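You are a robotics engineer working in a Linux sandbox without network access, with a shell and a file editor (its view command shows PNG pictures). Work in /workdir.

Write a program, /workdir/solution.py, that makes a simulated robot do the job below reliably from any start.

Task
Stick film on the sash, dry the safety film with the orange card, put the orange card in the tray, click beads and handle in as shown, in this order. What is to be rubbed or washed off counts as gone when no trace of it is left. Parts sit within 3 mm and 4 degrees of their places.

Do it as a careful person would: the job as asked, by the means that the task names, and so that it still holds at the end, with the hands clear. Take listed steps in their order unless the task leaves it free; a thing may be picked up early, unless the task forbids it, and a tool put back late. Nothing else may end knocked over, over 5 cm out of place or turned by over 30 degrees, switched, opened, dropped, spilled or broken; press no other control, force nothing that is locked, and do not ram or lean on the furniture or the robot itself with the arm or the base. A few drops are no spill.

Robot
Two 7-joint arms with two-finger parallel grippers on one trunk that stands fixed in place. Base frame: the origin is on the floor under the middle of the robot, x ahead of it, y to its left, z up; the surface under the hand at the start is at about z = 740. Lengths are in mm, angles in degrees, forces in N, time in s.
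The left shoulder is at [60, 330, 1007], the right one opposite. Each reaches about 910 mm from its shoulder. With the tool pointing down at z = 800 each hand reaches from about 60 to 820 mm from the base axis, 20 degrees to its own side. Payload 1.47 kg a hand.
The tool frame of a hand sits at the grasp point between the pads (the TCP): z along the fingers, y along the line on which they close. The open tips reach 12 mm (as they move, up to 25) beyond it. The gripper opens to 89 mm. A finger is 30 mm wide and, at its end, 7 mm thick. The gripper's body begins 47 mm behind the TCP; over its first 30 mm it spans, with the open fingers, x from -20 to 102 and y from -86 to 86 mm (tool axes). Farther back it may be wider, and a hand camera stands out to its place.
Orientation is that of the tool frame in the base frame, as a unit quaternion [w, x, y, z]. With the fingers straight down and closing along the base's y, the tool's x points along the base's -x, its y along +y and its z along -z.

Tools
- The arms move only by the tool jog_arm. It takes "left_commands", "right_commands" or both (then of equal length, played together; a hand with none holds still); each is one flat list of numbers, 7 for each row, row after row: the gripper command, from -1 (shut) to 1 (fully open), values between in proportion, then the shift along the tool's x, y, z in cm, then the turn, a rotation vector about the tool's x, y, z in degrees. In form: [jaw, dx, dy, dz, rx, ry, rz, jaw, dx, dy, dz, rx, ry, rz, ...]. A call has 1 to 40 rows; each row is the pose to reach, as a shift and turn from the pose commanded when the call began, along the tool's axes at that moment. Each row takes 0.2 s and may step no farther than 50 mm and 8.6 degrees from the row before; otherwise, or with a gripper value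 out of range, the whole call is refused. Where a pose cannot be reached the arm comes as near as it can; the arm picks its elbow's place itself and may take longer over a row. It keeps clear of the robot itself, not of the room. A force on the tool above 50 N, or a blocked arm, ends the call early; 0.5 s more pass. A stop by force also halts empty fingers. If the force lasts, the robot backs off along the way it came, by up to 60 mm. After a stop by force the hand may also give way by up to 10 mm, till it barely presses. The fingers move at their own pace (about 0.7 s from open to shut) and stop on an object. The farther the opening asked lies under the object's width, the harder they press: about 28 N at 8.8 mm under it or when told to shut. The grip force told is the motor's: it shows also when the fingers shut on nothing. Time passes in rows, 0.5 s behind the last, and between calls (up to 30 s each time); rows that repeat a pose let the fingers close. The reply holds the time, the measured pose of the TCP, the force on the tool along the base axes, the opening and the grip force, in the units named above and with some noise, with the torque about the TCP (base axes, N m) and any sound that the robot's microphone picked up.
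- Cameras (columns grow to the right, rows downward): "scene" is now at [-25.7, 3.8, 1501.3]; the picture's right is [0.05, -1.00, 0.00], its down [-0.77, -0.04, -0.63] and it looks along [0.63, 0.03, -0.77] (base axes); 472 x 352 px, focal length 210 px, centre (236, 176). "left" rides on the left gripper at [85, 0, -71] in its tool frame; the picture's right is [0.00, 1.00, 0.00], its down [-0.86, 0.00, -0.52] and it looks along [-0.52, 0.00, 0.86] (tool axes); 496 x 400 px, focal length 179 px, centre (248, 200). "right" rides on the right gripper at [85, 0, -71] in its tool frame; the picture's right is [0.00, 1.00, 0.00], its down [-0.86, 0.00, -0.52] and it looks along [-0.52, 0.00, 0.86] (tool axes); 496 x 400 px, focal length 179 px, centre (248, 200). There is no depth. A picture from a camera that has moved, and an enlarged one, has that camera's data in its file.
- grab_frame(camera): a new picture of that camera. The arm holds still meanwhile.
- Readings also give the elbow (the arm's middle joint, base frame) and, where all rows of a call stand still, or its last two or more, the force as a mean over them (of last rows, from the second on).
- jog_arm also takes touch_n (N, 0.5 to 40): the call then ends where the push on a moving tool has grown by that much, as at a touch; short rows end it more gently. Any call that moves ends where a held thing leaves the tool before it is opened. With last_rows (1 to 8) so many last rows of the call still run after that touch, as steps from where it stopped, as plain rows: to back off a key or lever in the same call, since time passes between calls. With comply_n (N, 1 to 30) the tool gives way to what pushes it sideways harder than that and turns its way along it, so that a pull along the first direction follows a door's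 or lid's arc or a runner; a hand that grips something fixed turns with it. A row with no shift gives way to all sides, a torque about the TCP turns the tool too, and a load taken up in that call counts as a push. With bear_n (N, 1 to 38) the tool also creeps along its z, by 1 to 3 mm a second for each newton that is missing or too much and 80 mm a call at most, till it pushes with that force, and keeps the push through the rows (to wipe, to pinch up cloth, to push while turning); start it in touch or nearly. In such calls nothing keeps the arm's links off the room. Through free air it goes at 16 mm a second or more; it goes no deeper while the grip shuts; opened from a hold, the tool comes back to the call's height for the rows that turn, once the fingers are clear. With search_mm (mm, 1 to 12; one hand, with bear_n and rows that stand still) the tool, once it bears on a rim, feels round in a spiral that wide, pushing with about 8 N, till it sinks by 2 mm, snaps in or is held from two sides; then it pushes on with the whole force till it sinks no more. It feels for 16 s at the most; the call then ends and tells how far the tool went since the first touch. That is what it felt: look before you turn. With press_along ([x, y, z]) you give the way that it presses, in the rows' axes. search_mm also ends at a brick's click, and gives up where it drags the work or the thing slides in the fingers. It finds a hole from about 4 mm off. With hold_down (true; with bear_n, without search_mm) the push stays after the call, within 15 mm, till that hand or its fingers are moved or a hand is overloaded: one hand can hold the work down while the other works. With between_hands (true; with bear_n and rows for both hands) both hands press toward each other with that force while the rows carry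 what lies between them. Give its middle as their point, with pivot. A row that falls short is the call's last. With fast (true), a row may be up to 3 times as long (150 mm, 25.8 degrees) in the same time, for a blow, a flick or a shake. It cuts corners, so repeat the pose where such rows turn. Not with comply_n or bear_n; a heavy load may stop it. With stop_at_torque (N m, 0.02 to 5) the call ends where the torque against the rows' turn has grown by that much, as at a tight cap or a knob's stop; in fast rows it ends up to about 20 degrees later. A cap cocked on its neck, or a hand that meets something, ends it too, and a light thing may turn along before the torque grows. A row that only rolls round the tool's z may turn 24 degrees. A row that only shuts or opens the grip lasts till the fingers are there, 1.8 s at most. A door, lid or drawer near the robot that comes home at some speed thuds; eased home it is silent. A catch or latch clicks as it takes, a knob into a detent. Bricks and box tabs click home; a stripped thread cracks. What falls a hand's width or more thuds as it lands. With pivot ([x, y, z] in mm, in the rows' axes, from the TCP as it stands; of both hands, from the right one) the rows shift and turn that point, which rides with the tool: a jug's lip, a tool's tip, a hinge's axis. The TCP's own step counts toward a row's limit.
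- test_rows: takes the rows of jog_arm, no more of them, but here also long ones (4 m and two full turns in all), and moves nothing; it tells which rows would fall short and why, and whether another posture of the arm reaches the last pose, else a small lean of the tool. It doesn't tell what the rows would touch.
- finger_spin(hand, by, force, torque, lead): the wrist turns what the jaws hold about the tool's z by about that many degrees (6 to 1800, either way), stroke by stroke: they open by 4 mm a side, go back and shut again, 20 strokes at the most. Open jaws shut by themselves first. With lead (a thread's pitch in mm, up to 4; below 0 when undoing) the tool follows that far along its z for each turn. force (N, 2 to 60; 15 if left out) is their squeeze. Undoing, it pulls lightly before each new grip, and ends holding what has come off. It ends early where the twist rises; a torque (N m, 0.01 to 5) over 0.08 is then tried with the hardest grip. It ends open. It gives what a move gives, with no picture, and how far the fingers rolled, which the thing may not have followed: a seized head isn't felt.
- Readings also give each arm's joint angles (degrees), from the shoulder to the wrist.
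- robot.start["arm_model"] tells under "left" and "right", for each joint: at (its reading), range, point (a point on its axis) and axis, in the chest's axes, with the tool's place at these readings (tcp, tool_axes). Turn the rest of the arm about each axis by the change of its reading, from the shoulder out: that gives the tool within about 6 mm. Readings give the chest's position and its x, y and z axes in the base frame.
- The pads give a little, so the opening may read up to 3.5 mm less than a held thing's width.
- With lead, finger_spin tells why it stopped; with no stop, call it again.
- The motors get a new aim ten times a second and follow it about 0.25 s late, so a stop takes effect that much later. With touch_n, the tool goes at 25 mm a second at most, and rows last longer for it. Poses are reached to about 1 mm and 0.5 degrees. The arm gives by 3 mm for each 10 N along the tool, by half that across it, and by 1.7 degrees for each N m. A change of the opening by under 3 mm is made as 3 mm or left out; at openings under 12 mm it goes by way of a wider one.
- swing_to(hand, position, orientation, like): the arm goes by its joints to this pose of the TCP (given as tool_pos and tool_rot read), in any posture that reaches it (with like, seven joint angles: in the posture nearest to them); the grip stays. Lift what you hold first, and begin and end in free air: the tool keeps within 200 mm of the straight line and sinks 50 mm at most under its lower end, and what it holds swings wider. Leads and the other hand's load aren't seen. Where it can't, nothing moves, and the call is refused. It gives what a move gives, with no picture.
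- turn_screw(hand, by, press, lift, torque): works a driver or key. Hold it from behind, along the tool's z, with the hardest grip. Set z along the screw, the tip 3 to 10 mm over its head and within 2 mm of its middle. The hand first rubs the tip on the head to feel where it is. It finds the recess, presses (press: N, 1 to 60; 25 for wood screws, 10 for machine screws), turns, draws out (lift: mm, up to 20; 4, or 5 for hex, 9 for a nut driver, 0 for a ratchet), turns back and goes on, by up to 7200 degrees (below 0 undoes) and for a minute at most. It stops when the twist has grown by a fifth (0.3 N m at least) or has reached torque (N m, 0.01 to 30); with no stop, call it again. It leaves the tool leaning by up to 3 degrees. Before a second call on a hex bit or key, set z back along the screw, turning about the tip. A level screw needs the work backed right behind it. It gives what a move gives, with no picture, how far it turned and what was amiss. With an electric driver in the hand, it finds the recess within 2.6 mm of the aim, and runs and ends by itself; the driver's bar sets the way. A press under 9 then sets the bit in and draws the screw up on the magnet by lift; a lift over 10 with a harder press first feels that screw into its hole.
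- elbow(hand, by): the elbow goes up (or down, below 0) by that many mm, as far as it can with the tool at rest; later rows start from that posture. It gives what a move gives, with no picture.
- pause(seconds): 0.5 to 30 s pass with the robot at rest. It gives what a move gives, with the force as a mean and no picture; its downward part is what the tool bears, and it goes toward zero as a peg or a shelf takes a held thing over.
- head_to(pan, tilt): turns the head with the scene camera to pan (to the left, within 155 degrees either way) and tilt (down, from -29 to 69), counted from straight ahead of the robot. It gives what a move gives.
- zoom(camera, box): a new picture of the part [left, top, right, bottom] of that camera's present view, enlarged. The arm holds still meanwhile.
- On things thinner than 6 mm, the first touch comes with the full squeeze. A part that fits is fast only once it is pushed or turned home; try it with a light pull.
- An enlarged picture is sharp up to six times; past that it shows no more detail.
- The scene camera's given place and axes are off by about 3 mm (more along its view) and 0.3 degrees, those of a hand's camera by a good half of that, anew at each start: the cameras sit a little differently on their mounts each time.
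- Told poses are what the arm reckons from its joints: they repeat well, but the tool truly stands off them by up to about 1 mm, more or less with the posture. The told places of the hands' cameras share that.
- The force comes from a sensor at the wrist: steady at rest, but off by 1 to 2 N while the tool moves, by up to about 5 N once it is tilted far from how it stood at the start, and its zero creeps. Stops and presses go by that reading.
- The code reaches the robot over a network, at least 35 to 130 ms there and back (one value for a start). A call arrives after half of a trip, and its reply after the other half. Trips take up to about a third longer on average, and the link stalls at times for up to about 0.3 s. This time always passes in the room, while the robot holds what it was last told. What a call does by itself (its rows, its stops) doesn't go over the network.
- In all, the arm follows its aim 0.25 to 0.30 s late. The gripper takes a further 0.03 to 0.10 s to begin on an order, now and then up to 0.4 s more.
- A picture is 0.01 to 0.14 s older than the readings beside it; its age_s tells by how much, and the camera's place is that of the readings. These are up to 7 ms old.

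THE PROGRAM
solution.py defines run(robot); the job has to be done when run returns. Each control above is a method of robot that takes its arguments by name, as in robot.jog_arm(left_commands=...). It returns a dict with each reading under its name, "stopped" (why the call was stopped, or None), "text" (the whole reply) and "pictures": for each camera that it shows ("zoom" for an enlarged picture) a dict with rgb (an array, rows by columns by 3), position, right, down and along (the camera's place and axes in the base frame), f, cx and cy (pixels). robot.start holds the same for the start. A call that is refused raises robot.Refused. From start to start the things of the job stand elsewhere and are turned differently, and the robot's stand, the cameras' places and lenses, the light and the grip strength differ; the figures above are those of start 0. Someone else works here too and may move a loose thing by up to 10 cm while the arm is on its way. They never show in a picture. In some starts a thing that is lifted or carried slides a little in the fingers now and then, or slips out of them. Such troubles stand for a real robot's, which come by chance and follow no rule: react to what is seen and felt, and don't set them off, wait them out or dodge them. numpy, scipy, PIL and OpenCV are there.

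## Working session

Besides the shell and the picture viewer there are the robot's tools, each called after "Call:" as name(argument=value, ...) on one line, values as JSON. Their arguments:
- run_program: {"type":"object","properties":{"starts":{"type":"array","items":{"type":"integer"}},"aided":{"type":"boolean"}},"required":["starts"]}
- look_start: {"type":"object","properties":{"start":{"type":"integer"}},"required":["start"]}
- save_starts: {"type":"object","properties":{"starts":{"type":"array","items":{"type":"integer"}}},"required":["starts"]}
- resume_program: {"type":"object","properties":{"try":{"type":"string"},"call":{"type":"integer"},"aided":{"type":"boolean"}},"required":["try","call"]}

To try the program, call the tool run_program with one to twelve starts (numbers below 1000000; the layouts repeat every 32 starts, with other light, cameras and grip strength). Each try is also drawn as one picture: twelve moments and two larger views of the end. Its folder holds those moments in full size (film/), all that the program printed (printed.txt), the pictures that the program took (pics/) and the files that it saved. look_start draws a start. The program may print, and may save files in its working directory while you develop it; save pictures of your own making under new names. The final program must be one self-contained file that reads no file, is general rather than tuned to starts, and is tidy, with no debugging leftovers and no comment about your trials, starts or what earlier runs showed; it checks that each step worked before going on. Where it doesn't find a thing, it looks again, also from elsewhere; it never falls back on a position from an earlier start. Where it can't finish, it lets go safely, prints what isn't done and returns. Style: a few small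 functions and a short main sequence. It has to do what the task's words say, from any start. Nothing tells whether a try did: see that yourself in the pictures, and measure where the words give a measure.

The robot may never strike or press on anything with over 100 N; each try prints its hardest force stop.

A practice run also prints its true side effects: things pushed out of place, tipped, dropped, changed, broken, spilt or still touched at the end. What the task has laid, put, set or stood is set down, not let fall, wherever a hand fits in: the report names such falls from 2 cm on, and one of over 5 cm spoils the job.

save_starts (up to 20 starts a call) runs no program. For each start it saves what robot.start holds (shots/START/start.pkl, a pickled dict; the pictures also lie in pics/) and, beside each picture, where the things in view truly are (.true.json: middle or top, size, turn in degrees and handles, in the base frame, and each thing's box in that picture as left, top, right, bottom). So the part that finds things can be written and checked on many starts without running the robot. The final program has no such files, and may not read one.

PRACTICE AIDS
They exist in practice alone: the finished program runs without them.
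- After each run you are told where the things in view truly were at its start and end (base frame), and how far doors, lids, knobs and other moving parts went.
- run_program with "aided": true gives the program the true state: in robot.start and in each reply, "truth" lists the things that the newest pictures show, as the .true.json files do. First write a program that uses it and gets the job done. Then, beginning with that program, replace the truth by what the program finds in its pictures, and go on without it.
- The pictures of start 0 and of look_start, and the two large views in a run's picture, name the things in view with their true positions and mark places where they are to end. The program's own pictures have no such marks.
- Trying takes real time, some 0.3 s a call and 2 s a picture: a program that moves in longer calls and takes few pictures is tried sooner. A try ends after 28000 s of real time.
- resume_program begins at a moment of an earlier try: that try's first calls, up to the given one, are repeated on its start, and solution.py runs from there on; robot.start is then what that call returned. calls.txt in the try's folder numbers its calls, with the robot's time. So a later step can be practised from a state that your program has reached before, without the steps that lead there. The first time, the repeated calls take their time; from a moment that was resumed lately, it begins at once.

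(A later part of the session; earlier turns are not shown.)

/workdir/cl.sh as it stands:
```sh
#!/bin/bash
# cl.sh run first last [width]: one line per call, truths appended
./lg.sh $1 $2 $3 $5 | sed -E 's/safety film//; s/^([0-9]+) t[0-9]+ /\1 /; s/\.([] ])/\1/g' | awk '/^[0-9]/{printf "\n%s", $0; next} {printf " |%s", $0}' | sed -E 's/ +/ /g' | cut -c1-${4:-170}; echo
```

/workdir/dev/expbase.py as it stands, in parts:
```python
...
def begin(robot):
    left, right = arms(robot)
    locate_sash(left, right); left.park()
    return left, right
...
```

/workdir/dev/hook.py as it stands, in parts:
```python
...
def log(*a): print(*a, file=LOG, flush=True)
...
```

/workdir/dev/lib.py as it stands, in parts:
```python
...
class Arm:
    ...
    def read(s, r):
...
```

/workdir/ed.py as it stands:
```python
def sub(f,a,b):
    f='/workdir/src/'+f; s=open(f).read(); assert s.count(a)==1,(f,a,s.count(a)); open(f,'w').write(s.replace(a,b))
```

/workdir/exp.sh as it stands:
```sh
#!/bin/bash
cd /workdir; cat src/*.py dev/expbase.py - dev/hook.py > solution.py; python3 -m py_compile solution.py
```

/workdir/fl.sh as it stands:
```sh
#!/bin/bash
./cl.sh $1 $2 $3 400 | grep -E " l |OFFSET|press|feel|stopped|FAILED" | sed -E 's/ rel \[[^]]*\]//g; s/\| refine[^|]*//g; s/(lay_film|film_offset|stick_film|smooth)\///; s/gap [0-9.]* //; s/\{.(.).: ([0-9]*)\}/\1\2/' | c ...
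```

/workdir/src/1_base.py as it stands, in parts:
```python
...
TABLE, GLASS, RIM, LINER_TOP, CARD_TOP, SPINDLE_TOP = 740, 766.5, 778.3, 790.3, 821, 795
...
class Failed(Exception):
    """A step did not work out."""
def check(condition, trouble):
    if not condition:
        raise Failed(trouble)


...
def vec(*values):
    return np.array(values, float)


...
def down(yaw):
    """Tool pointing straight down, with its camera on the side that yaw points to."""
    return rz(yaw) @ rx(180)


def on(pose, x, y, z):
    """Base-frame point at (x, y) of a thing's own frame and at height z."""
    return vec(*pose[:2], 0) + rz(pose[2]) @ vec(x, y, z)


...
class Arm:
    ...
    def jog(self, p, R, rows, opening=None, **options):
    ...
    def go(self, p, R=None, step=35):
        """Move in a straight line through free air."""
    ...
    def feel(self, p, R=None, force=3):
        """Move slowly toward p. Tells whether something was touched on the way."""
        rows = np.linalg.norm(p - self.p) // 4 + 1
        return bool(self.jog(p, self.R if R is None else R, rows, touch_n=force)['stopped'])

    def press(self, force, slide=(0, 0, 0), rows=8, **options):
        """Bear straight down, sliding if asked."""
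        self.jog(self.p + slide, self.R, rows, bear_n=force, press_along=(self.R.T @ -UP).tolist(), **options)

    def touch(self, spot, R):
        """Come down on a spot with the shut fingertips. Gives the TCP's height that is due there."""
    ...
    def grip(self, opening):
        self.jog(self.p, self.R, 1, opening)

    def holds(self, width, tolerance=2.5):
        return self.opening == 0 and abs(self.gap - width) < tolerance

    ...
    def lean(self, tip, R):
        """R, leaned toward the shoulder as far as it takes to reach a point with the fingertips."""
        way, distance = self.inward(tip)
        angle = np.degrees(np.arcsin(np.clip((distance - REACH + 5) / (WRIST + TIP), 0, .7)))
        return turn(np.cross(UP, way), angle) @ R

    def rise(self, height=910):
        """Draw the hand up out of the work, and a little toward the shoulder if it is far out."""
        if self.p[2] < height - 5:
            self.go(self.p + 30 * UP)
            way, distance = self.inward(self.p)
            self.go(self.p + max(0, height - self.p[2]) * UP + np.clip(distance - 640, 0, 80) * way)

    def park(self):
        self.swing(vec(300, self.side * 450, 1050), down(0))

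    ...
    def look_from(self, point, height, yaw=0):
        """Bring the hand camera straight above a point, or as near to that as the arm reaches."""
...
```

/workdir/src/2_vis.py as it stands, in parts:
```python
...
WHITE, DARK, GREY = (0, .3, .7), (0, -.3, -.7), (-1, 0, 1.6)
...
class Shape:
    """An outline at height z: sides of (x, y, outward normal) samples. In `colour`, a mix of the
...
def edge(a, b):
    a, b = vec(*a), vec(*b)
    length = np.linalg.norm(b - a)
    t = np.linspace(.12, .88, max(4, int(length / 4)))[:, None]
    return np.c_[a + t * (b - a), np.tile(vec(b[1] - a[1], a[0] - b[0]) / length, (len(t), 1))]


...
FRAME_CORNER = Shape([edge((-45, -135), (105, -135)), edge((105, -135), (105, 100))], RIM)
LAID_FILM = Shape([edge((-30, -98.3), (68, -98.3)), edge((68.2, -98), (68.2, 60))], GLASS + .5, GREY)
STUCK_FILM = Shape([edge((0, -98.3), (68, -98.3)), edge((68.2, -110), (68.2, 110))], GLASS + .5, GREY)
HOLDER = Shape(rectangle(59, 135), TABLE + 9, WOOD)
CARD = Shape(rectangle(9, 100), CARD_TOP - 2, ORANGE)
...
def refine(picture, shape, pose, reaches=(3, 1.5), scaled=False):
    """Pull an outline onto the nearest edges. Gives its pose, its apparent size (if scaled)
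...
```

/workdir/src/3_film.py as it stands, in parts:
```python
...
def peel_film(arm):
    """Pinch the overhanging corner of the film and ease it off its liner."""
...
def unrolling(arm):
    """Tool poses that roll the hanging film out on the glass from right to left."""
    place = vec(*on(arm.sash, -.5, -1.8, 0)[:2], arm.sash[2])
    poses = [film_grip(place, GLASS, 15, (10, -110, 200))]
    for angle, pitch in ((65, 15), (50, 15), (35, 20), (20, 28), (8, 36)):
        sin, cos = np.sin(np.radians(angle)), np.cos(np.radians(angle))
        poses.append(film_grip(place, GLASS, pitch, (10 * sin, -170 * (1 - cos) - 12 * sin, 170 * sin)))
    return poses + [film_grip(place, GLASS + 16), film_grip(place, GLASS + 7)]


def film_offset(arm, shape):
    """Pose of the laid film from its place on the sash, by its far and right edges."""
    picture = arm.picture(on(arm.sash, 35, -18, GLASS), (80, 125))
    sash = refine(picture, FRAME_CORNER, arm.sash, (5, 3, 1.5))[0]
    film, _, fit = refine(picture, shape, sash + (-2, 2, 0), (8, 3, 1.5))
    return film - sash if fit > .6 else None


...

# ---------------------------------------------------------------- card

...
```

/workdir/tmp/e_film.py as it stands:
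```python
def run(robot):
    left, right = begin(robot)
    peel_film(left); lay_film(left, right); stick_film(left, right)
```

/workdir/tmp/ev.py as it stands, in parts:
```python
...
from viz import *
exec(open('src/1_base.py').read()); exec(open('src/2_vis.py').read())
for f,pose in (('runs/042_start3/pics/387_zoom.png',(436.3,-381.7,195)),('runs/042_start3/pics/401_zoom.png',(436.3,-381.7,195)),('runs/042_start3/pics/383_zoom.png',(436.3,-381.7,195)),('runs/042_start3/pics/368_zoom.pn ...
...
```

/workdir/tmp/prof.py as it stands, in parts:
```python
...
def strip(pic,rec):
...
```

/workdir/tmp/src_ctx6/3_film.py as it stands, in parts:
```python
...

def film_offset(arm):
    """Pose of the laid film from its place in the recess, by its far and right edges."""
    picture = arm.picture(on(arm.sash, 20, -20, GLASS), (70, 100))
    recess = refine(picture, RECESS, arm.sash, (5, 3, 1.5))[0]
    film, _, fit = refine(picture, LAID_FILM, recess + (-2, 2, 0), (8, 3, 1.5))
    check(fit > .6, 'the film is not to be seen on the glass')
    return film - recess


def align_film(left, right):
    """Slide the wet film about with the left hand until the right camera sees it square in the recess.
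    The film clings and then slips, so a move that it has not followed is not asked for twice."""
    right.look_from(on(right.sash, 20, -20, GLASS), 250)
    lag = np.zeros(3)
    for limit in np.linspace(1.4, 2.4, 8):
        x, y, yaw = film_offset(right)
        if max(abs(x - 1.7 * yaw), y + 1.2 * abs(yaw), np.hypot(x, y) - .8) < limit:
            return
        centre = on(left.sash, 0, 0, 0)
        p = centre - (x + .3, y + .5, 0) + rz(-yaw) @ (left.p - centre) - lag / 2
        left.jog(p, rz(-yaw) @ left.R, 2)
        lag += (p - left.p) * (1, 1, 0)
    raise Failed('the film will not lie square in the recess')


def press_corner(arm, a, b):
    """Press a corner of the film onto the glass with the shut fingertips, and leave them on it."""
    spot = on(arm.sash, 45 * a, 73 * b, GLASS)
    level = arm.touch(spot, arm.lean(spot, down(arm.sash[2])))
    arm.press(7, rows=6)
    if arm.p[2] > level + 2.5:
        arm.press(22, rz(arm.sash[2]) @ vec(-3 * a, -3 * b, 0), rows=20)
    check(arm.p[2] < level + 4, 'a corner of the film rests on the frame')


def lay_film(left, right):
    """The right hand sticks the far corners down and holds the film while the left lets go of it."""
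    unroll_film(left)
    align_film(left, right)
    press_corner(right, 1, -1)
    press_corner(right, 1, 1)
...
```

Call:
resume_program(try="051_start101", call=46, aided=true)

```text
start 101: the program ran to its end; ended at 127 s after 51 calls; force stops 0; side effects: none; picture: runs/057_start101/film.png
truly, at the start (base frame, mm): safety film middle [594.0, 260.0, 790.0], turned -90.0 degrees; orange card middle [413.0, 185.0, 785.0], turned -90.0 degrees; tray top [455.0, 372.0, 744.0], turned -56.0 degrees; long bead middle [480.0, -505.0, 745.0], turned -166.0 degrees; short bead middle [395.0, -396.0, 745.0], turned 136.0 degrees; long bead middle [758.0, -383.0, 745.0], turned -26.0 degrees; short bead middle [533.0, -356.0, 745.0], turned 79.0 degrees; sash handle middle [625.0, -327.0, 749.0], turned -94.0 degrees; drip tray middle [455.0, 372.0, 751.0], turned -56.0 degrees; small sash middle [540.0, -50.0, 773.0], turned -90.0 degrees
truly, at the end (base frame, mm): safety film middle [539.0, -49.0, 771.0], turned -89.0 degrees; orange card middle [413.0, 185.0, 785.0], turned -90.0 degrees; tray top [455.0, 372.0, 744.0], turned -56.0 degrees; long bead middle [480.0, -505.0, 745.0], turned -166.0 degrees; short bead middle [395.0, -396.0, 745.0], turned 136.0 degrees; long bead middle [758.0, -383.0, 745.0], turned -26.0 degrees; short bead middle [533.0, -356.0, 745.0], turned 79.0 degrees; sash handle middle [625.0, -327.0, 749.0], turned -94.0 degrees; small sash middle [540.0, -50.0, 773.0], turned -90.0 degrees; sash leaflet middle [780.0, -56.0, 873.0], turned -90.0 degrees; drip tray middle [455.0, 372.0, 751.0], turned -56.0 degrees
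```

```bash
cd /workdir; for d in $(ls -d runs/*start* | tail -2); do ./fl.sh $(basename $d) 1 99 | grep -v "rise\|park" | sed -E 's/^[0-9]+ r picture \[[^]]*\] F \[[^]]*\]/   /'; done
```

```text
    | FILM_OFFSET [0.14 -2.22 0.44]
4 l grip [533.1 -33.2 802.7] F [0 0 0] | T (589, -101, 782) -90 0 (766, 797)
    | FILM_OFFSET [-0.24 -0.86 0.1]
6 l go [525.7 -33.5 809] F [1 0 0] | T (589, -101, 782) -90 0 (766, 798)
    | FILM_OFFSET [-0.23 -0.86 0.08]
8 l go [517.6 -32.7 815.7] F [0 0 0] 
    | FILM_OFFSET [-0.23 -0.81 0.08]
10 l go [509.5 -32.9 822.1] F [0 0 0] | T (589, -101, 767) -90 0 (766, 768)
    | FILM_OFFSET [-0.23 -0.81 0.07]
12 l go [502.3 -32.9 828.1] F [1 0 1] 
    | FILM_OFFSET [-0.23 -0.87 0.06]
14 l go [494.6 -33.1 834.6] F [1 0 0] 
    | FILM_OFFSET [-0.24 -0.77 0.07]
18 l go [494 150.7 940.6] F [1 0 0] 
    | FILM_OFFSET [-0.2 -0.74 0.05]
25 r feel t1 [590.2 -99.5 790.5] F [0 0 0] TOUCH
26 r press b1 [593.4 -99.4 790.6] F [-2 0 3] 
    | FILM_OFFSET [-0.22 -0.78 0.08]
34 r feel t1 [588.8 -100.1 790.5] F [1 0 0] TOUCH
35 r press b1 [589.9 -103.9 790.2] F [0 1 2] 
    | FILM_OFFSET [-0.22 -0.82 0.1]
43 r feel t3 [589.8 -100.3 790.5] F [0 0 0] TOUCH
44 r press b3 [588.3 -100.1 790.6] F [3 0 3] 
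    | FILM_OFFSET [-0.25 -0.89 0.1]
    | FILM_OFFSET [-0.46 -0.79 1.38]
4 l grip [480.1 17.4 802.7] F [0 0 0] | T (540, -49, 782) -89 0 (766, 797)
    | FILM_OFFSET [-0.33 0.69 1]
6 l go [472.2 16.5 809.2] F [-1 0 -1] 
    | FILM_OFFSET [-0.34 0.7 0.99]
8 l go [464.9 16.2 816.2] F [-1 0 0] 
    | FILM_OFFSET [-0.28 0.71 1.04]
10 l go [457.5 17 821.9] F [-1 0 0] | T (539, -49, 771) -89 0 (766, 775)
    | FILM_OFFSET [-0.27 0.68 1.01]
12 l go [449.6 16.3 828.7] F [0 0 0] 
    | FILM_OFFSET [-0.29 0.68 0.98]
14 l go [441.6 17 835.3] F [0 0 0] 
    | FILM_OFFSET [-0.29 0.67 0.99]
18 l go [441.9 200.2 938.8] F [0 0 0] 
    | FILM_OFFSET [-0.33 0.66 1.02]
25 r feel t1 [539.9 -50 791.7] F [0 0 0] TOUCH
26 r press b1 [543.7 -50.3 791.3] F [-1 0 0] 
    | FILM_OFFSET [-0.25 0.68 0.99]
34 r feel t1 [540.5 -49.3 791.2] F [0 0 0] TOUCH
35 r press b1 [540.5 -54.8 791.5] F [0 0 1] 
    | FILM_OFFSET [-0.32 0.7 1]
43 r feel t3 [540.4 -50 791.4] F [0 0 0] TOUCH
44 r press b3 [537.7 -49.9 791.2] F [1 0 2] 
    | FILM_OFFSET [-0.31 0.71 1.01]
```

```bash
cd /workdir; python3 - <<'E'
from ed import sub
sub('2_vis.py', """LAID_FILM = Shape([edge((-30, -98.3), (68, -98.3)), edge((68.2, -98), (68.2, 60))], GLASS + .5, GREY)
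STUCK_FILM = Shape([edge((0, -98.3), (68, -98.3)), edge((68.2, -110), (68.2, 110))], GLASS + .5, GREY)
""", """LAID_FILM = Shape([edge((-30, -98.3), (68, -98.3)), edge((68.2, -110), (68.2, 110))], GLASS + .5, GREY)
""")
s=open('src/3_film.py').read()
a=s.index('def film_offset'); b=s.index('# ---------------------------------------------------------------- card')
s=s[:a]+'''def film_offset(arm):
    """Pose of the laid film from its place on the sash, by its far and right edges; NaN if they do not show."""
    picture = arm.picture(on(arm.sash, 35, -18, GLASS), (80, 125))
    sash = refine(picture, FRAME_CORNER, arm.sash, (5, 3, 1.5))[0]
    film, _, fit = refine(picture, LAID_FILM, sash + (-2, 2, 0), (8, 3, 1.5))
    return film - sash if fit > .6 else np.full(3, np.nan)


def align_film(left, right):
    """Slide the wet film about by its corner until it lies square in the recess, and tell whether it does.
    The right camera looks while the left fingers are open, as the film is wavy in their grip."""
    right.look_from(on(right.sash, 20, -20, GLASS), 250)
    for limit in np.linspace(1, 1.5, 6):
        left.grip(12)
        x, y, yaw = film_offset(right)
        if max(abs(x - 1.7 * yaw), abs(x + 1.7 * yaw) - 1.2, y + 1.2 * abs(yaw), np.hypot(x, y) - 1) < limit:
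            return True
        left.grip(0)
        check(left.holds(1, .85), 'the film slipped out of the fingers')
        if np.isnan(x):
            break
        left.jog(left.p - (x - 1.4 * yaw, y + .4, 0), left.R, 2)
    return False


def lay_film(left, right):
    """Roll the film out and let go of it. If it cannot be brought square, peel it back and begin again."""
    poses = unrolling(left)
    for _ in range(4):
        left.go(*poses[0], step=15)
        for pose in poses[1:]:
            left.go(*pose, step=8)
        if align_film(left, right):
            left.go(left.p - 50 * left.R[:, 2], step=5)
            return
        right.park()
        for pose in poses[-2::-1]:
            left.go(*pose, step=5)
    raise Failed('the film will not lie square in the recess')


def stick_film(left, right):
    """Press the corners of the film onto the glass."""
    left.rise(940)
    left.go(left.p + (0, max(0, right.sash[1] + 250 - left.p[1]), 0))
    left.park()
    for x, y in ((45, -73), (45, 73), (-45, 73), (-45, -73)):
        spot = on(right.sash, x, y, GLASS)
        level = right.touch(spot, right.lean(spot, down(right.sash[2])))
        right.press(7, rows=6)
        check(right.p[2] < level + 4, 'a corner of the film rests on the frame')
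    right.look_from(on(right.sash, 20, -20, GLASS), 250)
    check(np.hypot(*film_offset(right)[:2]) < 3, 'the film is not in its place')
    right.park()


'''+s[b:]
open('src/3_film.py','w').write(s)
E
./exp.sh < tmp/e_film.py
cat > fs.py <<'E'
import re,glob,sys
for d in sorted(glob.glob('runs/'+sys.argv[1])):
    try: L=open(d+'/log.txt').read().split('\n')
    except: continue
    f=lambda s:' '.join('%.1f'%float(x) for x in re.findall(r'-?\d+\.?\d*|nan',s))
    offs=['(%s)'%f(l.split('OFFSET')[1]) for l in L if 'FILM_OFFSET' in l]
    F=[(i,l) for i,l in enumerate(L) if 'T safety film' in l]
    if not offs: print(d); continue
    k=next((i for i,l in enumerate(L) if 'stick_film' in l),len(L))
    sh=lambda l: re.sub(r'\.0|,','',re.sub(r' rel.*','',l.split('film')[1]))
    pre=[l for i,l in F if i<k][-1]
    print(d[5:].replace('start',''),*offs[:-1],sh(pre),'->',offs[-1],sh(F[-1][1]),*[l.strip()[:70] for l in L if 'FAILED' in l])
E
```

```text
(no output)
```

Call:
run_program(starts=[97,101,73,68,104,105,106,107], aided=true)

```text
start 97: the program ran to its end; ended at 132 s after 81 calls; force stops 0; side effects: none; picture: runs/058_start97/film.png
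truly, at the start (base frame, mm): safety film middle [644.0, 210.0, 790.0], turned -90.0 degrees; orange card middle [463.0, 135.0, 785.0], turned -90.0 degrees; tray top [458.0, 302.0, 744.0], turned -87.0 degrees; long bead middle [491.0, -311.0, 745.0], turned -4.0 degrees; short bead middle [538.0, -455.0, 745.0], turned -3.0 degrees; long bead middle [738.0, -444.0, 750.0], turned -94.0 degrees; short bead middle [439.0, -118.0, 745.0], turned -1.0 degrees; sash handle middle [788.0, -418.0, 749.0], turned 104.0 degrees; small sash middle [590.0, -100.0, 773.0], turned -90.0 degrees; drip tray middle [458.0, 302.0, 751.0], turned -87.0 degrees
truly, at the end (base frame, mm): safety film middle [590.0, -100.0, 767.0], turned -89.0 degrees; orange card middle [463.0, 135.0, 785.0], turned -90.0 degrees; tray top [458.0, 302.0, 744.0], turned -87.0 degrees; long bead middle [491.0, -311.0, 745.0], turned -4.0 degrees; short bead middle [538.0, -455.0, 745.0], turned -3.0 degrees; long bead middle [738.0, -444.0, 750.0], turned -94.0 degrees; short bead middle [439.0, -118.0, 745.0], turned -1.0 degrees; sash handle middle [788.0, -418.0, 749.0], turned 104.0 degrees; drip tray middle [458.0, 302.0, 751.0], turned -87.0 degrees

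start 101: the program ran to its end; ended at 143 s after 89 calls; force stops 0; side effects: none; picture: runs/058_start101/film.png
truly, at the start (base frame, mm): safety film middle [594.0, 260.0, 790.0], turned -90.0 degrees; orange card middle [413.0, 185.0, 785.0], turned -90.0 degrees; tray top [455.0, 372.0, 744.0], turned -56.0 degrees; long bead middle [480.0, -505.0, 745.0], turned -166.0 degrees; short bead middle [395.0, -396.0, 745.0], turned 136.0 degrees; long bead middle [758.0, -383.0, 745.0], turned -26.0 degrees; short bead middle [533.0, -356.0, 745.0], turned 79.0 degrees; sash handle middle [625.0, -327.0, 749.0], turned -94.0 degrees; drip tray middle [455.0, 372.0, 751.0], turned -56.0 degrees; small sash middle [540.0, -50.0, 773.0], turned -90.0 degrees
truly, at the end (base frame, mm): safety film middle [541.0, -49.0, 767.0], turned -89.0 degrees; orange card middle [413.0, 185.0, 785.0], turned -90.0 degrees; tray top [455.0, 372.0, 744.0], turned -56.0 degrees; long bead middle [480.0, -505.0, 745.0], turned -166.0 degrees; short bead middle [395.0, -396.0, 745.0], turned 136.0 degrees; long bead middle [758.0, -383.0, 745.0], turned -26.0 degrees; short bead middle [533.0, -356.0, 745.0], turned 79.0 degrees; sash handle middle [625.0, -327.0, 749.0], turned -94.0 degrees; drip tray middle [455.0, 372.0, 751.0], turned -56.0 degrees

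start 73: the program ran to its end; ended at 133 s after 81 calls; force stops 0; side effects: none; picture: runs/058_start73/film.png
truly, at the start (base frame, mm): safety film middle [694.0, 310.0, 790.0], turned -90.0 degrees; orange card middle [513.0, 235.0, 785.0], turned -90.0 degrees; tray top [521.0, 414.0, 744.0], turned -102.0 degrees; long bead middle [560.0, -447.0, 745.0], turned -78.0 degrees; short bead middle [799.0, -334.0, 745.0], turned -170.0 degrees; long bead middle [674.0, -205.0, 745.0], turned -175.0 degrees; short bead middle [705.0, -311.0, 745.0], turned -143.0 degrees; sash handle middle [479.0, -224.0, 749.0], turned -102.0 degrees; drip tray middle [521.0, 414.0, 751.0], turned -102.0 degrees
truly, at the end (base frame, mm): safety film middle [640.0, -1.0, 767.0], turned -90.0 degrees; orange card middle [513.0, 235.0, 785.0], turned -90.0 degrees; tray top [521.0, 414.0, 744.0], turned -102.0 degrees; long bead middle [560.0, -447.0, 745.0], turned -78.0 degrees; short bead middle [799.0, -334.0, 745.0], turned -170.0 degrees; long bead middle [674.0, -205.0, 745.0], turned -175.0 degrees; short bead middle [705.0, -311.0, 745.0], turned -143.0 degrees; sash handle middle [479.0, -224.0, 749.0], turned -102.0 degrees; drip tray middle [521.0, 414.0, 751.0], turned -102.0 degrees

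start 68: the program ran to its end; ended at 135 s after 81 calls; force stops 0; side effects: none; picture: runs/058_start68/film.png
truly, at the start (base frame, mm): safety film middle [644.0, 260.0, 790.0], turned -90.0 degrees; orange card middle [463.0, 185.0, 785.0], turned -90.0 degrees; tray top [508.0, 372.0, 744.0], turned -115.0 degrees; long bead middle [442.0, -283.0, 745.0], turned 100.0 degrees; short bead middle [421.0, -57.0, 745.0], turned 6.0 degrees; long bead middle [756.0, -291.0, 745.0], turned 71.0 degrees; short bead middle [577.0, -354.0, 745.0], turned 85.0 degrees; sash handle middle [598.0, -428.0, 749.0], turned -153.0 degrees; small sash middle [590.0, -50.0, 773.0], turned -90.0 degrees
truly, at the end (base frame, mm): safety film middle [590.0, -51.0, 767.0], turned -90.0 degrees; orange card middle [463.0, 185.0, 785.0], turned -90.0 degrees; tray top [508.0, 372.0, 744.0], turned -115.0 degrees; long bead middle [442.0, -283.0, 745.0], turned 100.0 degrees; short bead middle [421.0, -57.0, 745.0], turned 6.0 degrees; long bead middle [756.0, -291.0, 745.0], turned 71.0 degrees; short bead middle [577.0, -354.0, 745.0], turned 85.0 degrees; sash handle middle [598.0, -428.0, 749.0], turned -153.0 degrees; drip tray middle [508.0, 372.0, 751.0], turned -115.0 degrees

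start 104: the program ran to its end; ended at 142 s after 90 calls; force stops 1, the hardest at 57 N; side effects: sash film is still touched; sash is still touched; picture: runs/058_start104/film.png
truly, at the start (base frame, mm): safety film middle [694.0, 210.0, 790.0], turned -90.0 degrees; orange card middle [513.0, 135.0, 785.0], turned -90.0 degrees; tray top [546.0, 328.0, 744.0], turned -84.0 degrees; long bead middle [562.0, -286.0, 745.0], turned 0.0 degrees; short bead middle [687.0, -490.0, 745.0], turned 42.0 degrees; long bead middle [818.0, -237.0, 745.0], turned -82.0 degrees; short bead middle [509.0, -393.0, 745.0], turned -65.0 degrees; sash handle middle [864.0, -429.0, 749.0], turned 79.0 degrees; small sash middle [640.0, -100.0, 773.0], turned -90.0 degrees; drip tray middle [546.0, 328.0, 751.0], turned -84.0 degrees
truly, at the end (base frame, mm): safety film middle [641.0, -101.0, 797.0], turned -93.0 degrees; orange card middle [513.0, 135.0, 785.0], turned -90.0 degrees; tray top [546.0, 328.0, 744.0], turned -84.0 degrees; long bead middle [562.0, -286.0, 745.0], turned 0.0 degrees; short bead middle [687.0, -490.0, 745.0], turned 42.0 degrees; long bead middle [818.0, -237.0, 745.0], turned -82.0 degrees; short bead middle [509.0, -393.0, 745.0], turned -65.0 degrees; sash handle middle [864.0, -429.0, 749.0], turned 79.0 degrees; small sash middle [649.0, -82.0, 788.0], turned -97.0 degrees; drip tray middle [546.0, 328.0, 751.0], turned -84.0 degrees; sash leaflet middle [971.0, -131.0, 873.0], turned -89.0 degrees
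GAVE UP stopped in row 2 (left hand): the force on the tool passed its limit at 57 N (the readings are from after the stop); the commanded pose is now the measured one

start 105: the program ran to its end; ended at 141 s after 100 calls; force stops 0; side effects: sash film is still touched; sash is still touched; picture: runs/058_start105/film.png
truly, at the start (base frame, mm): safety film middle [694.0, 310.0, 790.0], turned -90.0 degrees; orange card middle [513.0, 235.0, 785.0], turned -90.0 degrees; tray top [521.0, 414.0, 744.0], turned -102.0 degrees; long bead middle [560.0, -447.0, 745.0], turned -78.0 degrees; short bead middle [799.0, -334.0, 745.0], turned -170.0 degrees; long bead middle [674.0, -205.0, 745.0], turned -175.0 degrees; short bead middle [705.0, -311.0, 745.0], turned -143.0 degrees; sash handle middle [479.0, -224.0, 749.0], turned -102.0 degrees; drip tray middle [521.0, 414.0, 751.0], turned -102.0 degrees; small sash middle [640.0, 0.0, 773.0], turned -90.0 degrees
truly, at the end (base frame, mm): safety film middle [649.0, 3.0, 785.0], turned -90.0 degrees; orange card middle [513.0, 235.0, 785.0], turned -90.0 degrees; tray top [521.0, 414.0, 744.0], turned -102.0 degrees; long bead middle [560.0, -447.0, 745.0], turned -78.0 degrees; short bead middle [799.0, -334.0, 745.0], turned -170.0 degrees; long bead middle [674.0, -205.0, 745.0], turned -175.0 degrees; short bead middle [705.0, -311.0, 745.0], turned -143.0 degrees; sash handle middle [479.0, -224.0, 749.0], turned -102.0 degrees; small sash middle [643.0, 2.0, 782.0], turned -91.0 degrees; sash leaflet middle [924.0, -18.0, 873.0], turned -89.0 degrees; drip tray middle [521.0, 414.0, 751.0], turned -102.0 degrees
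GAVE UP the film slipped out of the fingers

start 106: the program ran to its end; ended at 141 s after 83 calls; force stops 0; side effects: none; picture: runs/058_start106/film.png
truly, at the start (base frame, mm): safety film middle [644.0, 160.0, 790.0], turned -90.0 degrees; orange card middle [463.0, 85.0, 785.0], turned -90.0 degrees; tray top [462.0, 248.0, 744.0], turned -81.0 degrees; long bead middle [508.0, -594.0, 745.0], turned -180.0 degrees; short bead middle [706.0, -483.0, 745.0], turned -129.0 degrees; long bead middle [490.0, -348.0, 745.0], turned 176.0 degrees; short bead middle [436.0, -445.0, 745.0], turned 58.0 degrees; sash handle middle [524.0, -453.0, 749.0], turned 84.0 degrees; drip tray middle [462.0, 248.0, 751.0], turned -81.0 degrees; small sash middle [590.0, -150.0, 773.0], turned -90.0 degrees
truly, at the end (base frame, mm): safety film middle [590.0, -150.0, 767.0], turned -89.0 degrees; orange card middle [463.0, 85.0, 785.0], turned -90.0 degrees; tray top [462.0, 248.0, 744.0], turned -81.0 degrees; long bead middle [508.0, -594.0, 745.0], turned -180.0 degrees; short bead middle [706.0, -483.0, 745.0], turned -129.0 degrees; long bead middle [490.0, -348.0, 745.0], turned 176.0 degrees; short bead middle [436.0, -445.0, 745.0], turned 58.0 degrees; sash handle middle [524.0, -453.0, 749.0], turned 84.0 degrees; drip tray middle [462.0, 248.0, 751.0], turned -81.0 degrees

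start 107: the program ran to its end; ended at 278 s after 194 calls; force stops 0; side effects: sash film is still touched; picture: runs/058_start107/film.png
truly, at the start (base frame, mm): safety film middle [594.0, 210.0, 790.0], turned -90.0 degrees; orange card middle [413.0, 135.0, 785.0], turned -90.0 degrees; tray top [453.0, 336.0, 744.0], turned -99.0 degrees; long bead middle [531.0, -474.0, 745.0], turned 113.0 degrees; short bead middle [481.0, -305.0, 745.0], turned 79.0 degrees; long bead middle [625.0, -447.0, 745.0], turned 91.0 degrees; short bead middle [709.0, -316.0, 745.0], turned 2.0 degrees; sash handle middle [410.0, -413.0, 749.0], turned 10.0 degrees; small sash middle [540.0, -100.0, 773.0], turned -90.0 degrees; drip tray middle [453.0, 336.0, 751.0], turned -99.0 degrees
truly, at the end (base frame, mm): safety film middle [540.0, -151.0, 889.0], turned -149.0 degrees; orange card middle [413.0, 135.0, 785.0], turned -90.0 degrees; tray top [453.0, 336.0, 744.0], turned -99.0 degrees; long bead middle [531.0, -474.0, 745.0], turned 113.0 degrees; short bead middle [481.0, -305.0, 745.0], turned 79.0 degrees; long bead middle [625.0, -447.0, 745.0], turned 91.0 degrees; short bead middle [709.0, -316.0, 745.0], turned 2.0 degrees; sash handle middle [410.0, -413.0, 749.0], turned 10.0 degrees; small sash middle [552.0, -147.0, 784.0], turned -88.0 degrees; sash leaflet middle [878.0, -171.0, 873.0], turned -95.0 degrees
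GAVE UP the film will not lie square in the recess
```

```bash
cd /workdir; python3 fs.py '058*'
```

```text
058_101 (0.7 0.5 0.7) (0.7 0.6 0.5) (0.6 0.6 0.5)  (541 -49 768) -89 0 (766 769) -> (0.6 0.5 0.6)  (541 -49 767) -89 0 (766 768)
058_104 (-1.1 -0.1 1.5) (-1.1 -0.1 1.5) (-1.1 -0.1 1.5) (-1.1 -0.1 1.5) (-1.1 -0.1 1.5)  (641 -101 797) -93 0 (782 811) -> (-1.1 -0.1 1.5)  (641 -101 797) -93 0 (782 811) FAILED stopped in row 2 (left hand): the force on the tool passed its 
058_105 (-1.4 0.9 0.5) (0.6 1.1 -0.2) (0.6 1.1 -0.3) (0.7 1.2 -0.3) (0.7 1.1 -0.3) (0.7 1.2 -0.4) (5.7 -5.1 2.6)  (649 3 785) -90 22 (769 800) -> (nan nan nan)  (649 3 785) -90 22 (769 800) FAILED the film slipped out of the fingers
058_106 (-1.2 0.1 1.5) (0.2 0.1 0.3)  (590 -150 768) -89 0 (766 769) -> (0.3 -0.2 0.4)  (590 -150 767) -89 0 (766 768)
058_107 (-1.2 -0.3 0.8) (-1.2 -0.3 0.8) (-1.2 -0.3 0.9) (-1.2 -0.3 0.8) (-1.2 -0.4 0.8) (-1.2 -0.3 0.8) (1.8 0.6 -0.4) (1.9 0.6 -0.4) (1.9 0.5 -0.4) (1.9 0.6 -0.4) (1.9 0.5 -0.4) (1.9 0.6 -0.4) (0.5 -3.5 0.3) (-0.3 -6.9 -1.0) (-0.4 -2.9 -3.0) (-0.5 -2.7 -0.7) (-1.1 -2.4 -0.3) (-1.4 -2.6 -0.8)  (540 -150 889) -149 81 (798 981) -> (nan nan nan)  (540 -150 889) -149 81 (798 981) FAILED the film will not lie square in the recess
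058_68 (0.3 -1.1 0.3)  (590 -51 767) -90 1 (766 768) -> (0.4 -1.0 0.3)  (590 -51 767) -90 0 (766 767)
058_73 (0.4 -1.0 -0.0)  (640 -1 767) -90 1 (766 768) -> (0.4 -1.0 -0.1)  (640 -1 767) -90 0 (766 767)
058_97 (0.6 0.3 0.3)  (590 -100 767) -89 0 (766 767) -> (0.5 0.2 0.3)  (590 -100 767) -89 0 (766 767)
```

```bash
cd /workdir; f() { ./fl.sh $1 $2 $3 | grep -v "rise\|park" | sed -E 's/^[0-9]+ r picture \[[^]]*\] F \[[^]]*\]/   /; s/align_film\///'; }; f 058_start104 40 99; echo; f 058_start107 40 75; echo; f 058_start105 44 90
```

```text
40 l go [580.1 -35.5 818.1] F [1 1 0] | T (641, -103, 793) -92 22 (766, 819)
41 l go [580.4 -33.8 812.7] F [1 1 0] | T (640, -102, 790) -91 15 (766, 813)
42 l go [580.6 -31.4 802.6] F [1 1 0] | T (641, -100, 785) -90 6 (766, 803)
45 l grip [580.6 -31.4 802.5] F [1 1 0] | T (640, -100, 783) -88 0 (766, 799)
    | FILM_OFFSET [-1.11 -0.06 1.47]
47 l grip [577.3 -32.3 799.4] F [-3 0 0] | T (640, -100, 783) -89 0 (766, 799)
48 l align_film [577.6 -32.8 799.5] F [-8 2 0] 
49 l grip [577.5 -32.8 799.3] F [1 1 0] | T (640, -100, 780) -88 0 (766, 794)
    | FILM_OFFSET [-1.09 -0.07 1.48]
51 l grip [576.9 -33.3 799.6] F [-1 0 1] 
52 l align_film [577.8 -33.5 799.9] F [-14 3 2] 
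53 l grip [577.6 -33.3 799.6] F [1 1 0] 
    | FILM_OFFSET [-1.06 -0.07 1.48]
55 l grip [577.3 -33.6 799.9] F [-1 0 1] 
56 l align_film [577.9 -34.1 800.6] F [-20 4 4] 
57 l grip [577.4 -34.2 800.4] F [1 1 0] 
    | T (640, -100, 780) -88 0 (766, 795) | FILM_OFFSET [-1.07 -0.1 1.46]
59 l grip [577.1 -34.6 800.7] F [1 0 0] 
60 l align_film [578.3 -34.5 800.9] F [-26 7 7] | T (640, -100, 783) -88 0 (766, 800)
61 l grip [577.7 -34.4 800.6] F [1 1 0] | T (640, -100, 781) -88 0 (766, 795)
    | FILM_OFFSET [-1.06 -0.15 1.46]
63 l grip [577.5 -34.7 800.7] F [1 0 1] 
64 l align_film [580.1 -34.7 803] F [-28 8 9] | T (640, -100, 784) -88 0 (766, 802)
65 l grip [578 -35.2 800.8] F [1 1 0] 
    | FILM_OFFSET [-1.05 -0.08 1.46]
67 l grip [577.8 -35.4 800.9] F [1 0 0] 
68 l align_film [583 -35.1 804.9] F [-30 9 12] | T (640, -100, 786) -88 0 (766, 805)
70 l go [582 -35 803.2] F [-16 -2 -3] | T (640, -100, 785) -88 0 (766, 803)
71 l go [581.5 -34.6 810.3] F [-12 -6 -8] | T (640, -99, 789) -88 3 (768, 810)
72 l go [580.3 -35.3 821.1] F [-14 -2 -3] | T (642, -100, 797) -88 9 (772, 822)
73 l go [591 -42.3 856.1] F [-1 1 0] | T (650, -101, 815) -99 52 (774, 857)
74 l go [583.7 -46.1 849.7] F [4 1 0] | T (645, -103, 816) -95 72 (782, 850)
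75 l go [580.3 -69.8 887] F [2 2 0] | T (642, -112, 835) -107 71 (782, 888)
76 l go [583 -103.3 916.7] F [1 2 0] | T (640, -130, 850) -109 57 (782, 917)
77 l go [584.5 -141.9 940] F [1 1 0] | T (616, -171, 869) -129 57 (794, 945)
78 l go [585.6 -142.6 987.7] F [2 2 0] | T (615, -172, 916) -136 62 (837, 995)
79 l go [585.7 -142.5 986.1] F [2 2 0] | T (614, -172, 914) -136 62 (835, 994)
80 l go [585.1 -141.3 941.7] F [1 2 -1] | T (614, -170, 869) -137 63 (790, 949)
81 l go [583.4 -102.5 917] F [1 1 0] | T (613, -148, 851) -131 58 (778, 923)
82 l go [582.1 -70.7 886.3] F [2 1 0] | T (612, -137, 836) -119 50 (785, 887)
83 l go [580.3 -47.2 849.4] F [1 1 0] | T (632, -117, 816) -103 31 (782, 850)
84 l go [581.3 -36.3 818.4] F [1 1 0] | T (641, -106, 800) -95 7 (782, 819)
85 l go [581.7 -31.7 815.2] F [3 0 3] | T (640, -101, 798) -93 3 (782, 815)
86 l go [581.9 -31.6 815.4] F [4 1 7] 
87 l go [581.5 -32 814.3] F [3 3 11] | T (640, -101, 798) -93 5 (782, 813)
88 l go [581.7 -32.6 814] F [3 5 26] | T (641, -101, 797) -93 0 (782, 811)
89 l go [581.8 -32.6 813.9] F [-1 10 40] 
90 l go [581.7 -32.6 813.8] F [0 1 3] stopped in row 2 (left hand): the force on the tool passed its limit at 57 N (the readings are from after the st

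40 l go [481.9 -35.1 818] F [0 0 0] | T (542, -102, 792) -92 27 (766, 817)
41 l go [482.3 -31.6 812.2] F [-1 0 0] | T (542, -101, 789) -90 13 (766, 811)
42 l go [481.4 -31.4 802.7] F [0 0 0] | T (541, -101, 784) -89 4 (766, 802)
45 l grip [481.6 -30.6 803] F [0 0 0] | T (539, -100, 782) -89 0 (766, 797)
    | FILM_OFFSET [-1.21 -0.28 0.82]
47 l grip [479.2 -30.9 800.5] F [-3 0 0] | T (539, -100, 783) -89 0 (766, 799)
48 l align_film [479.4 -31.1 800.6] F [-7 1 0] 
49 l grip [479.6 -31.1 800.6] F [0 0 0] | T (539, -100, 780) -89 0 (766, 794)
    | FILM_OFFSET [-1.18 -0.33 0.82]
51 l grip [479.1 -31.4 800.6] F [-1 -1 0] 
52 l align_film [479.6 -31.4 800.8] F [-10 2 2] 
53 l grip [479.4 -31.3 800.7] F [0 0 0] 
    | FILM_OFFSET [-1.16 -0.33 0.86]
55 l grip [479.2 -31.3 800.7] F [0 0 0] 
56 l align_film [479.6 -31.3 801] F [-15 5 4] 
57 l grip [479.3 -31.3 801] F [0 0 0] 
    | FILM_OFFSET [-1.18 -0.31 0.85]
59 l grip [479.6 -31.8 800.9] F [-1 -2 0] 
60 l align_film [479.8 -31.8 800.9] F [-19 4 4] 
61 l grip [479.8 -31.7 800.9] F [0 0 0] | T (539, -100, 781) -89 0 (766, 795)
    | FILM_OFFSET [-1.17 -0.36 0.85]
63 l grip [479.6 -32.1 801.2] F [0 -1 0] 
64 l align_film [480.1 -32.2 801.5] F [-21 6 6] 
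65 l grip [479.8 -32.2 801.4] F [0 0 0] 
    | FILM_OFFSET [-1.18 -0.34 0.81]
67 l grip [479.7 -32.3 801.5] F [0 -1 0] 
68 l align_film [496.4 -31.8 802.7] F [1 0 0] | T (555, -100, 783) -90 10 (766, 800)
70 l go [481.5 -31.5 812.7] F [1 0 0] | T (541, -99, 788) -89 15 (766, 810)
71 l go [481.6 -35.2 817.7] F [-1 -1 -1] | T (542, -102, 791) -90 26 (766, 816)
72 l go [483.3 -45.1 850.2] F [0 0 0] | T (543, -107, 807) -94 35 (766, 848)
73 l go [484.3 -69.3 887] F [1 0 0] | T (558, -118, 826) -79 46 (766, 885)
74 l go [483.9 -101.7 916.6] F [1 0 0] | T (567, -131, 852) -65 61 (783, 920)
75 l go [485.4 -140.2 941.2] F [0 0 0] | T (568, -170, 876) -65 61 (807, 945)

45 l grip [581.9 67.8 802.9] F [1 0 0] | T (638, 2, 782) -89 3 (766, 798)
    | FILM_OFFSET [-1.45 0.95 0.5]
47 l grip [582 67.7 803] F [1 0 0] 
48 l align_film [583.1 67.4 802.9] F [-3 3 1] 
49 l grip [583 67.3 803] F [0 0 0] | T (641, 1, 782) -90 6 (766, 798)
    | FILM_OFFSET [0.62 1.07 -0.24]
51 l grip [583 67.2 802.9] F [0 -1 1] | T (640, 1, 785) -90 6 (766, 803)
52 l align_film [582.8 66.8 801.2] F [-3 3 0] | T (640, 1, 784) -90 4 (766, 801)
53 l grip [582.6 66.9 803] F [0 0 1] | T (640, 1, 781) -90 0 (766, 796)
    | FILM_OFFSET [0.63 1.11 -0.32]
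55 l grip [580.3 66.6 800.2] F [-3 0 1] | T (641, 1, 782) -90 0 (766, 797)
56 l align_film [580.4 66.3 800.4] F [-4 3 1] | T (641, 1, 782) -90 0 (766, 798)
57 l grip [580.3 66.3 800.4] F [0 0 0] | T (641, 1, 780) -90 0 (766, 793)
    | FILM_OFFSET [0.65 1.18 -0.33]
59 l grip [580.2 66.3 800.4] F [0 0 0] 
60 l align_film [580.2 66.1 800.6] F [-2 5 -2] 
61 l grip [579.9 66.1 800.5] F [0 0 1] 
    | FILM_OFFSET [0.65 1.14 -0.3]
63 l grip [579.8 66.1 800.6] F [0 -1 1] 
64 l align_film [579.7 66.2 800.4] F [0 6 -2] 
65 l grip [579.7 66.2 800.3] F [0 0 0] | T (641, 1, 779) -90 0 (766, 792)
    | FILM_OFFSET [0.68 1.22 -0.36]
67 l grip [579.6 66.3 800.2] F [0 0 0] 
68 l align_film [579.5 65.9 800.6] F [1 8 -1] 
70 l go [580 66 807.4] F [0 4 -6] | T (641, 1, 787) -90 2 (768, 805)
71 l go [580.2 65.7 813.3] F [-2 4 -5] | T (641, 1, 790) -90 3 (770, 811)
72 l go [578.9 65.1 817.3] F [-8 6 -4] | T (641, 1, 794) -90 5 (771, 816)
73 l go [580 64.7 817.7] F [-14 9 -4] | T (641, 1, 794) -90 4 (770, 817)
74 l go [588.9 48.2 857.6] F [0 0 0] | T (667, -8, 820) -62 55 (769, 871)
75 l go [582.3 53.3 850.4] F [0 0 0] | T (658, -6, 813) -70 47 (769, 856)
76 l go [583.3 29.9 886.6] F [0 0 0] | T (663, -16, 837) -65 54 (769, 904)
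77 l go [584.9 -2.9 916.7] F [0 0 0] | T (680, -35, 871) -50 64 (790, 951)
78 l go [586 -41.4 941.3] F [0 0 0] | T (681, -73, 895) -51 63 (815, 975)
79 l go [587 -42.3 985.9] F [0 0 0] | T (681, -73, 937) -52 63 (858, 1017)
80 l go [587 -42.5 987.3] F [0 0 0] | T (680, -73, 936) -53 63 (857, 1015)
81 l go [585.9 -41.6 940.7] F [1 0 0] | T (679, -71, 889) -53 63 (810, 968)
82 l go [584.5 -2.5 917.1] F [0 0 0] | T (677, -33, 864) -55 61 (787, 942)
83 l go [583.4 29.9 886.3] F [1 0 0] | T (671, -15, 835) -63 57 (769, 900)
84 l go [582 52.7 850.8] F [0 0 0] | T (658, -5, 808) -76 44 (769, 848)
85 l go [582.6 64.1 818] F [0 0 0] | T (646, -1, 792) -85 28 (770, 815)
86 l go [582.1 66 815.1] F [1 -1 4] | T (643, 0, 790) -88 23 (769, 811)
87 l go [582 66.1 815] F [0 -2 8] | T (643, 1, 790) -88 23 (769, 811)
88 l go [582 65.9 814.7] F [-1 -3 12] | T (643, 0, 790) -88 24 (769, 810)
89 l go [578.7 65.8 807.5] F [-6 -3 19] | T (643, 0, 786) -89 31 (769, 803)
90 l go [581.6 66 806.2] F [-8 -4 23] | T (645, 1, 792) -87 39 (769, 815)
```

```bash
cd /workdir; python3 - <<'E'
s=open('src/3_film.py').read()
a=s.index('def align_film'); b=s.index('def stick_film')
s=s[:a]+'''def align_film(left, right):
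    """Slide the wet film about by its corner until it lies square in the recess, and tell whether it does.
    The film clings and then slips, so a move that it has not followed is not asked for twice."""
    right.look_from(on(right.sash, 10, -10, GLASS), 250)
    lag = np.zeros(3)
    for limit in np.linspace(.8, 1.6, 9):
        x, y, yaw = film_offset(right)
        if np.isnan(x):
            break
        if max(abs(x - 1.7 * yaw - .2), abs(x + 1.7 * yaw) - 1.5, abs(y + .7)) < limit:
            return True
        p = left.p - (x - 1.5 * yaw - .2, y + .7, 0) - lag / 2
        left.jog(p, left.R, 2)
        lag += (p - left.p) * (1, 1, 0)
    return False


def lay_film(left, right):
    """Roll the film out and let go of it. If it cannot be brought square, peel it back and begin again."""
    poses = unrolling(left)
    for _ in range(4):
        left.go(*poses[0], step=15)
        for pose in poses[1:-1]:
            left.go(*pose, step=8)
        left.feel(*poses[-1], force=2)
        if align_film(left, right):
            left.grip(12)
            left.go(left.p - 50 * left.R[:, 2], step=5)
            return
        right.park()
        for pose in poses[-2::-1]:
            left.jog(*pose, 12, comply_n=3)
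        check(left.holds(1, .85), 'the film slipped out of the fingers')
    raise Failed('the film will not lie square in the recess')


'''+s[b:]
s=s.replace("vec(*on(arm.sash, -.5, -1.8, 0)[:2], arm.sash[2])","vec(*on(arm.sash, 0, -2, 0)[:2], arm.sash[2] - .6)")
s=s.replace("arm.picture(on(arm.sash, 35, -18, GLASS), (80, 125))","arm.picture(on(arm.sash, 15, -10, GLASS), (95, 130))")
open('src/3_film.py','w').write(s)
E
./exp.sh <<'E'
def run(robot):
    left, right = begin(robot)
    peel_film(left); lay_film(left, right); log('stick_film'); film_offset(right)
E
```

```text
(no output)
```

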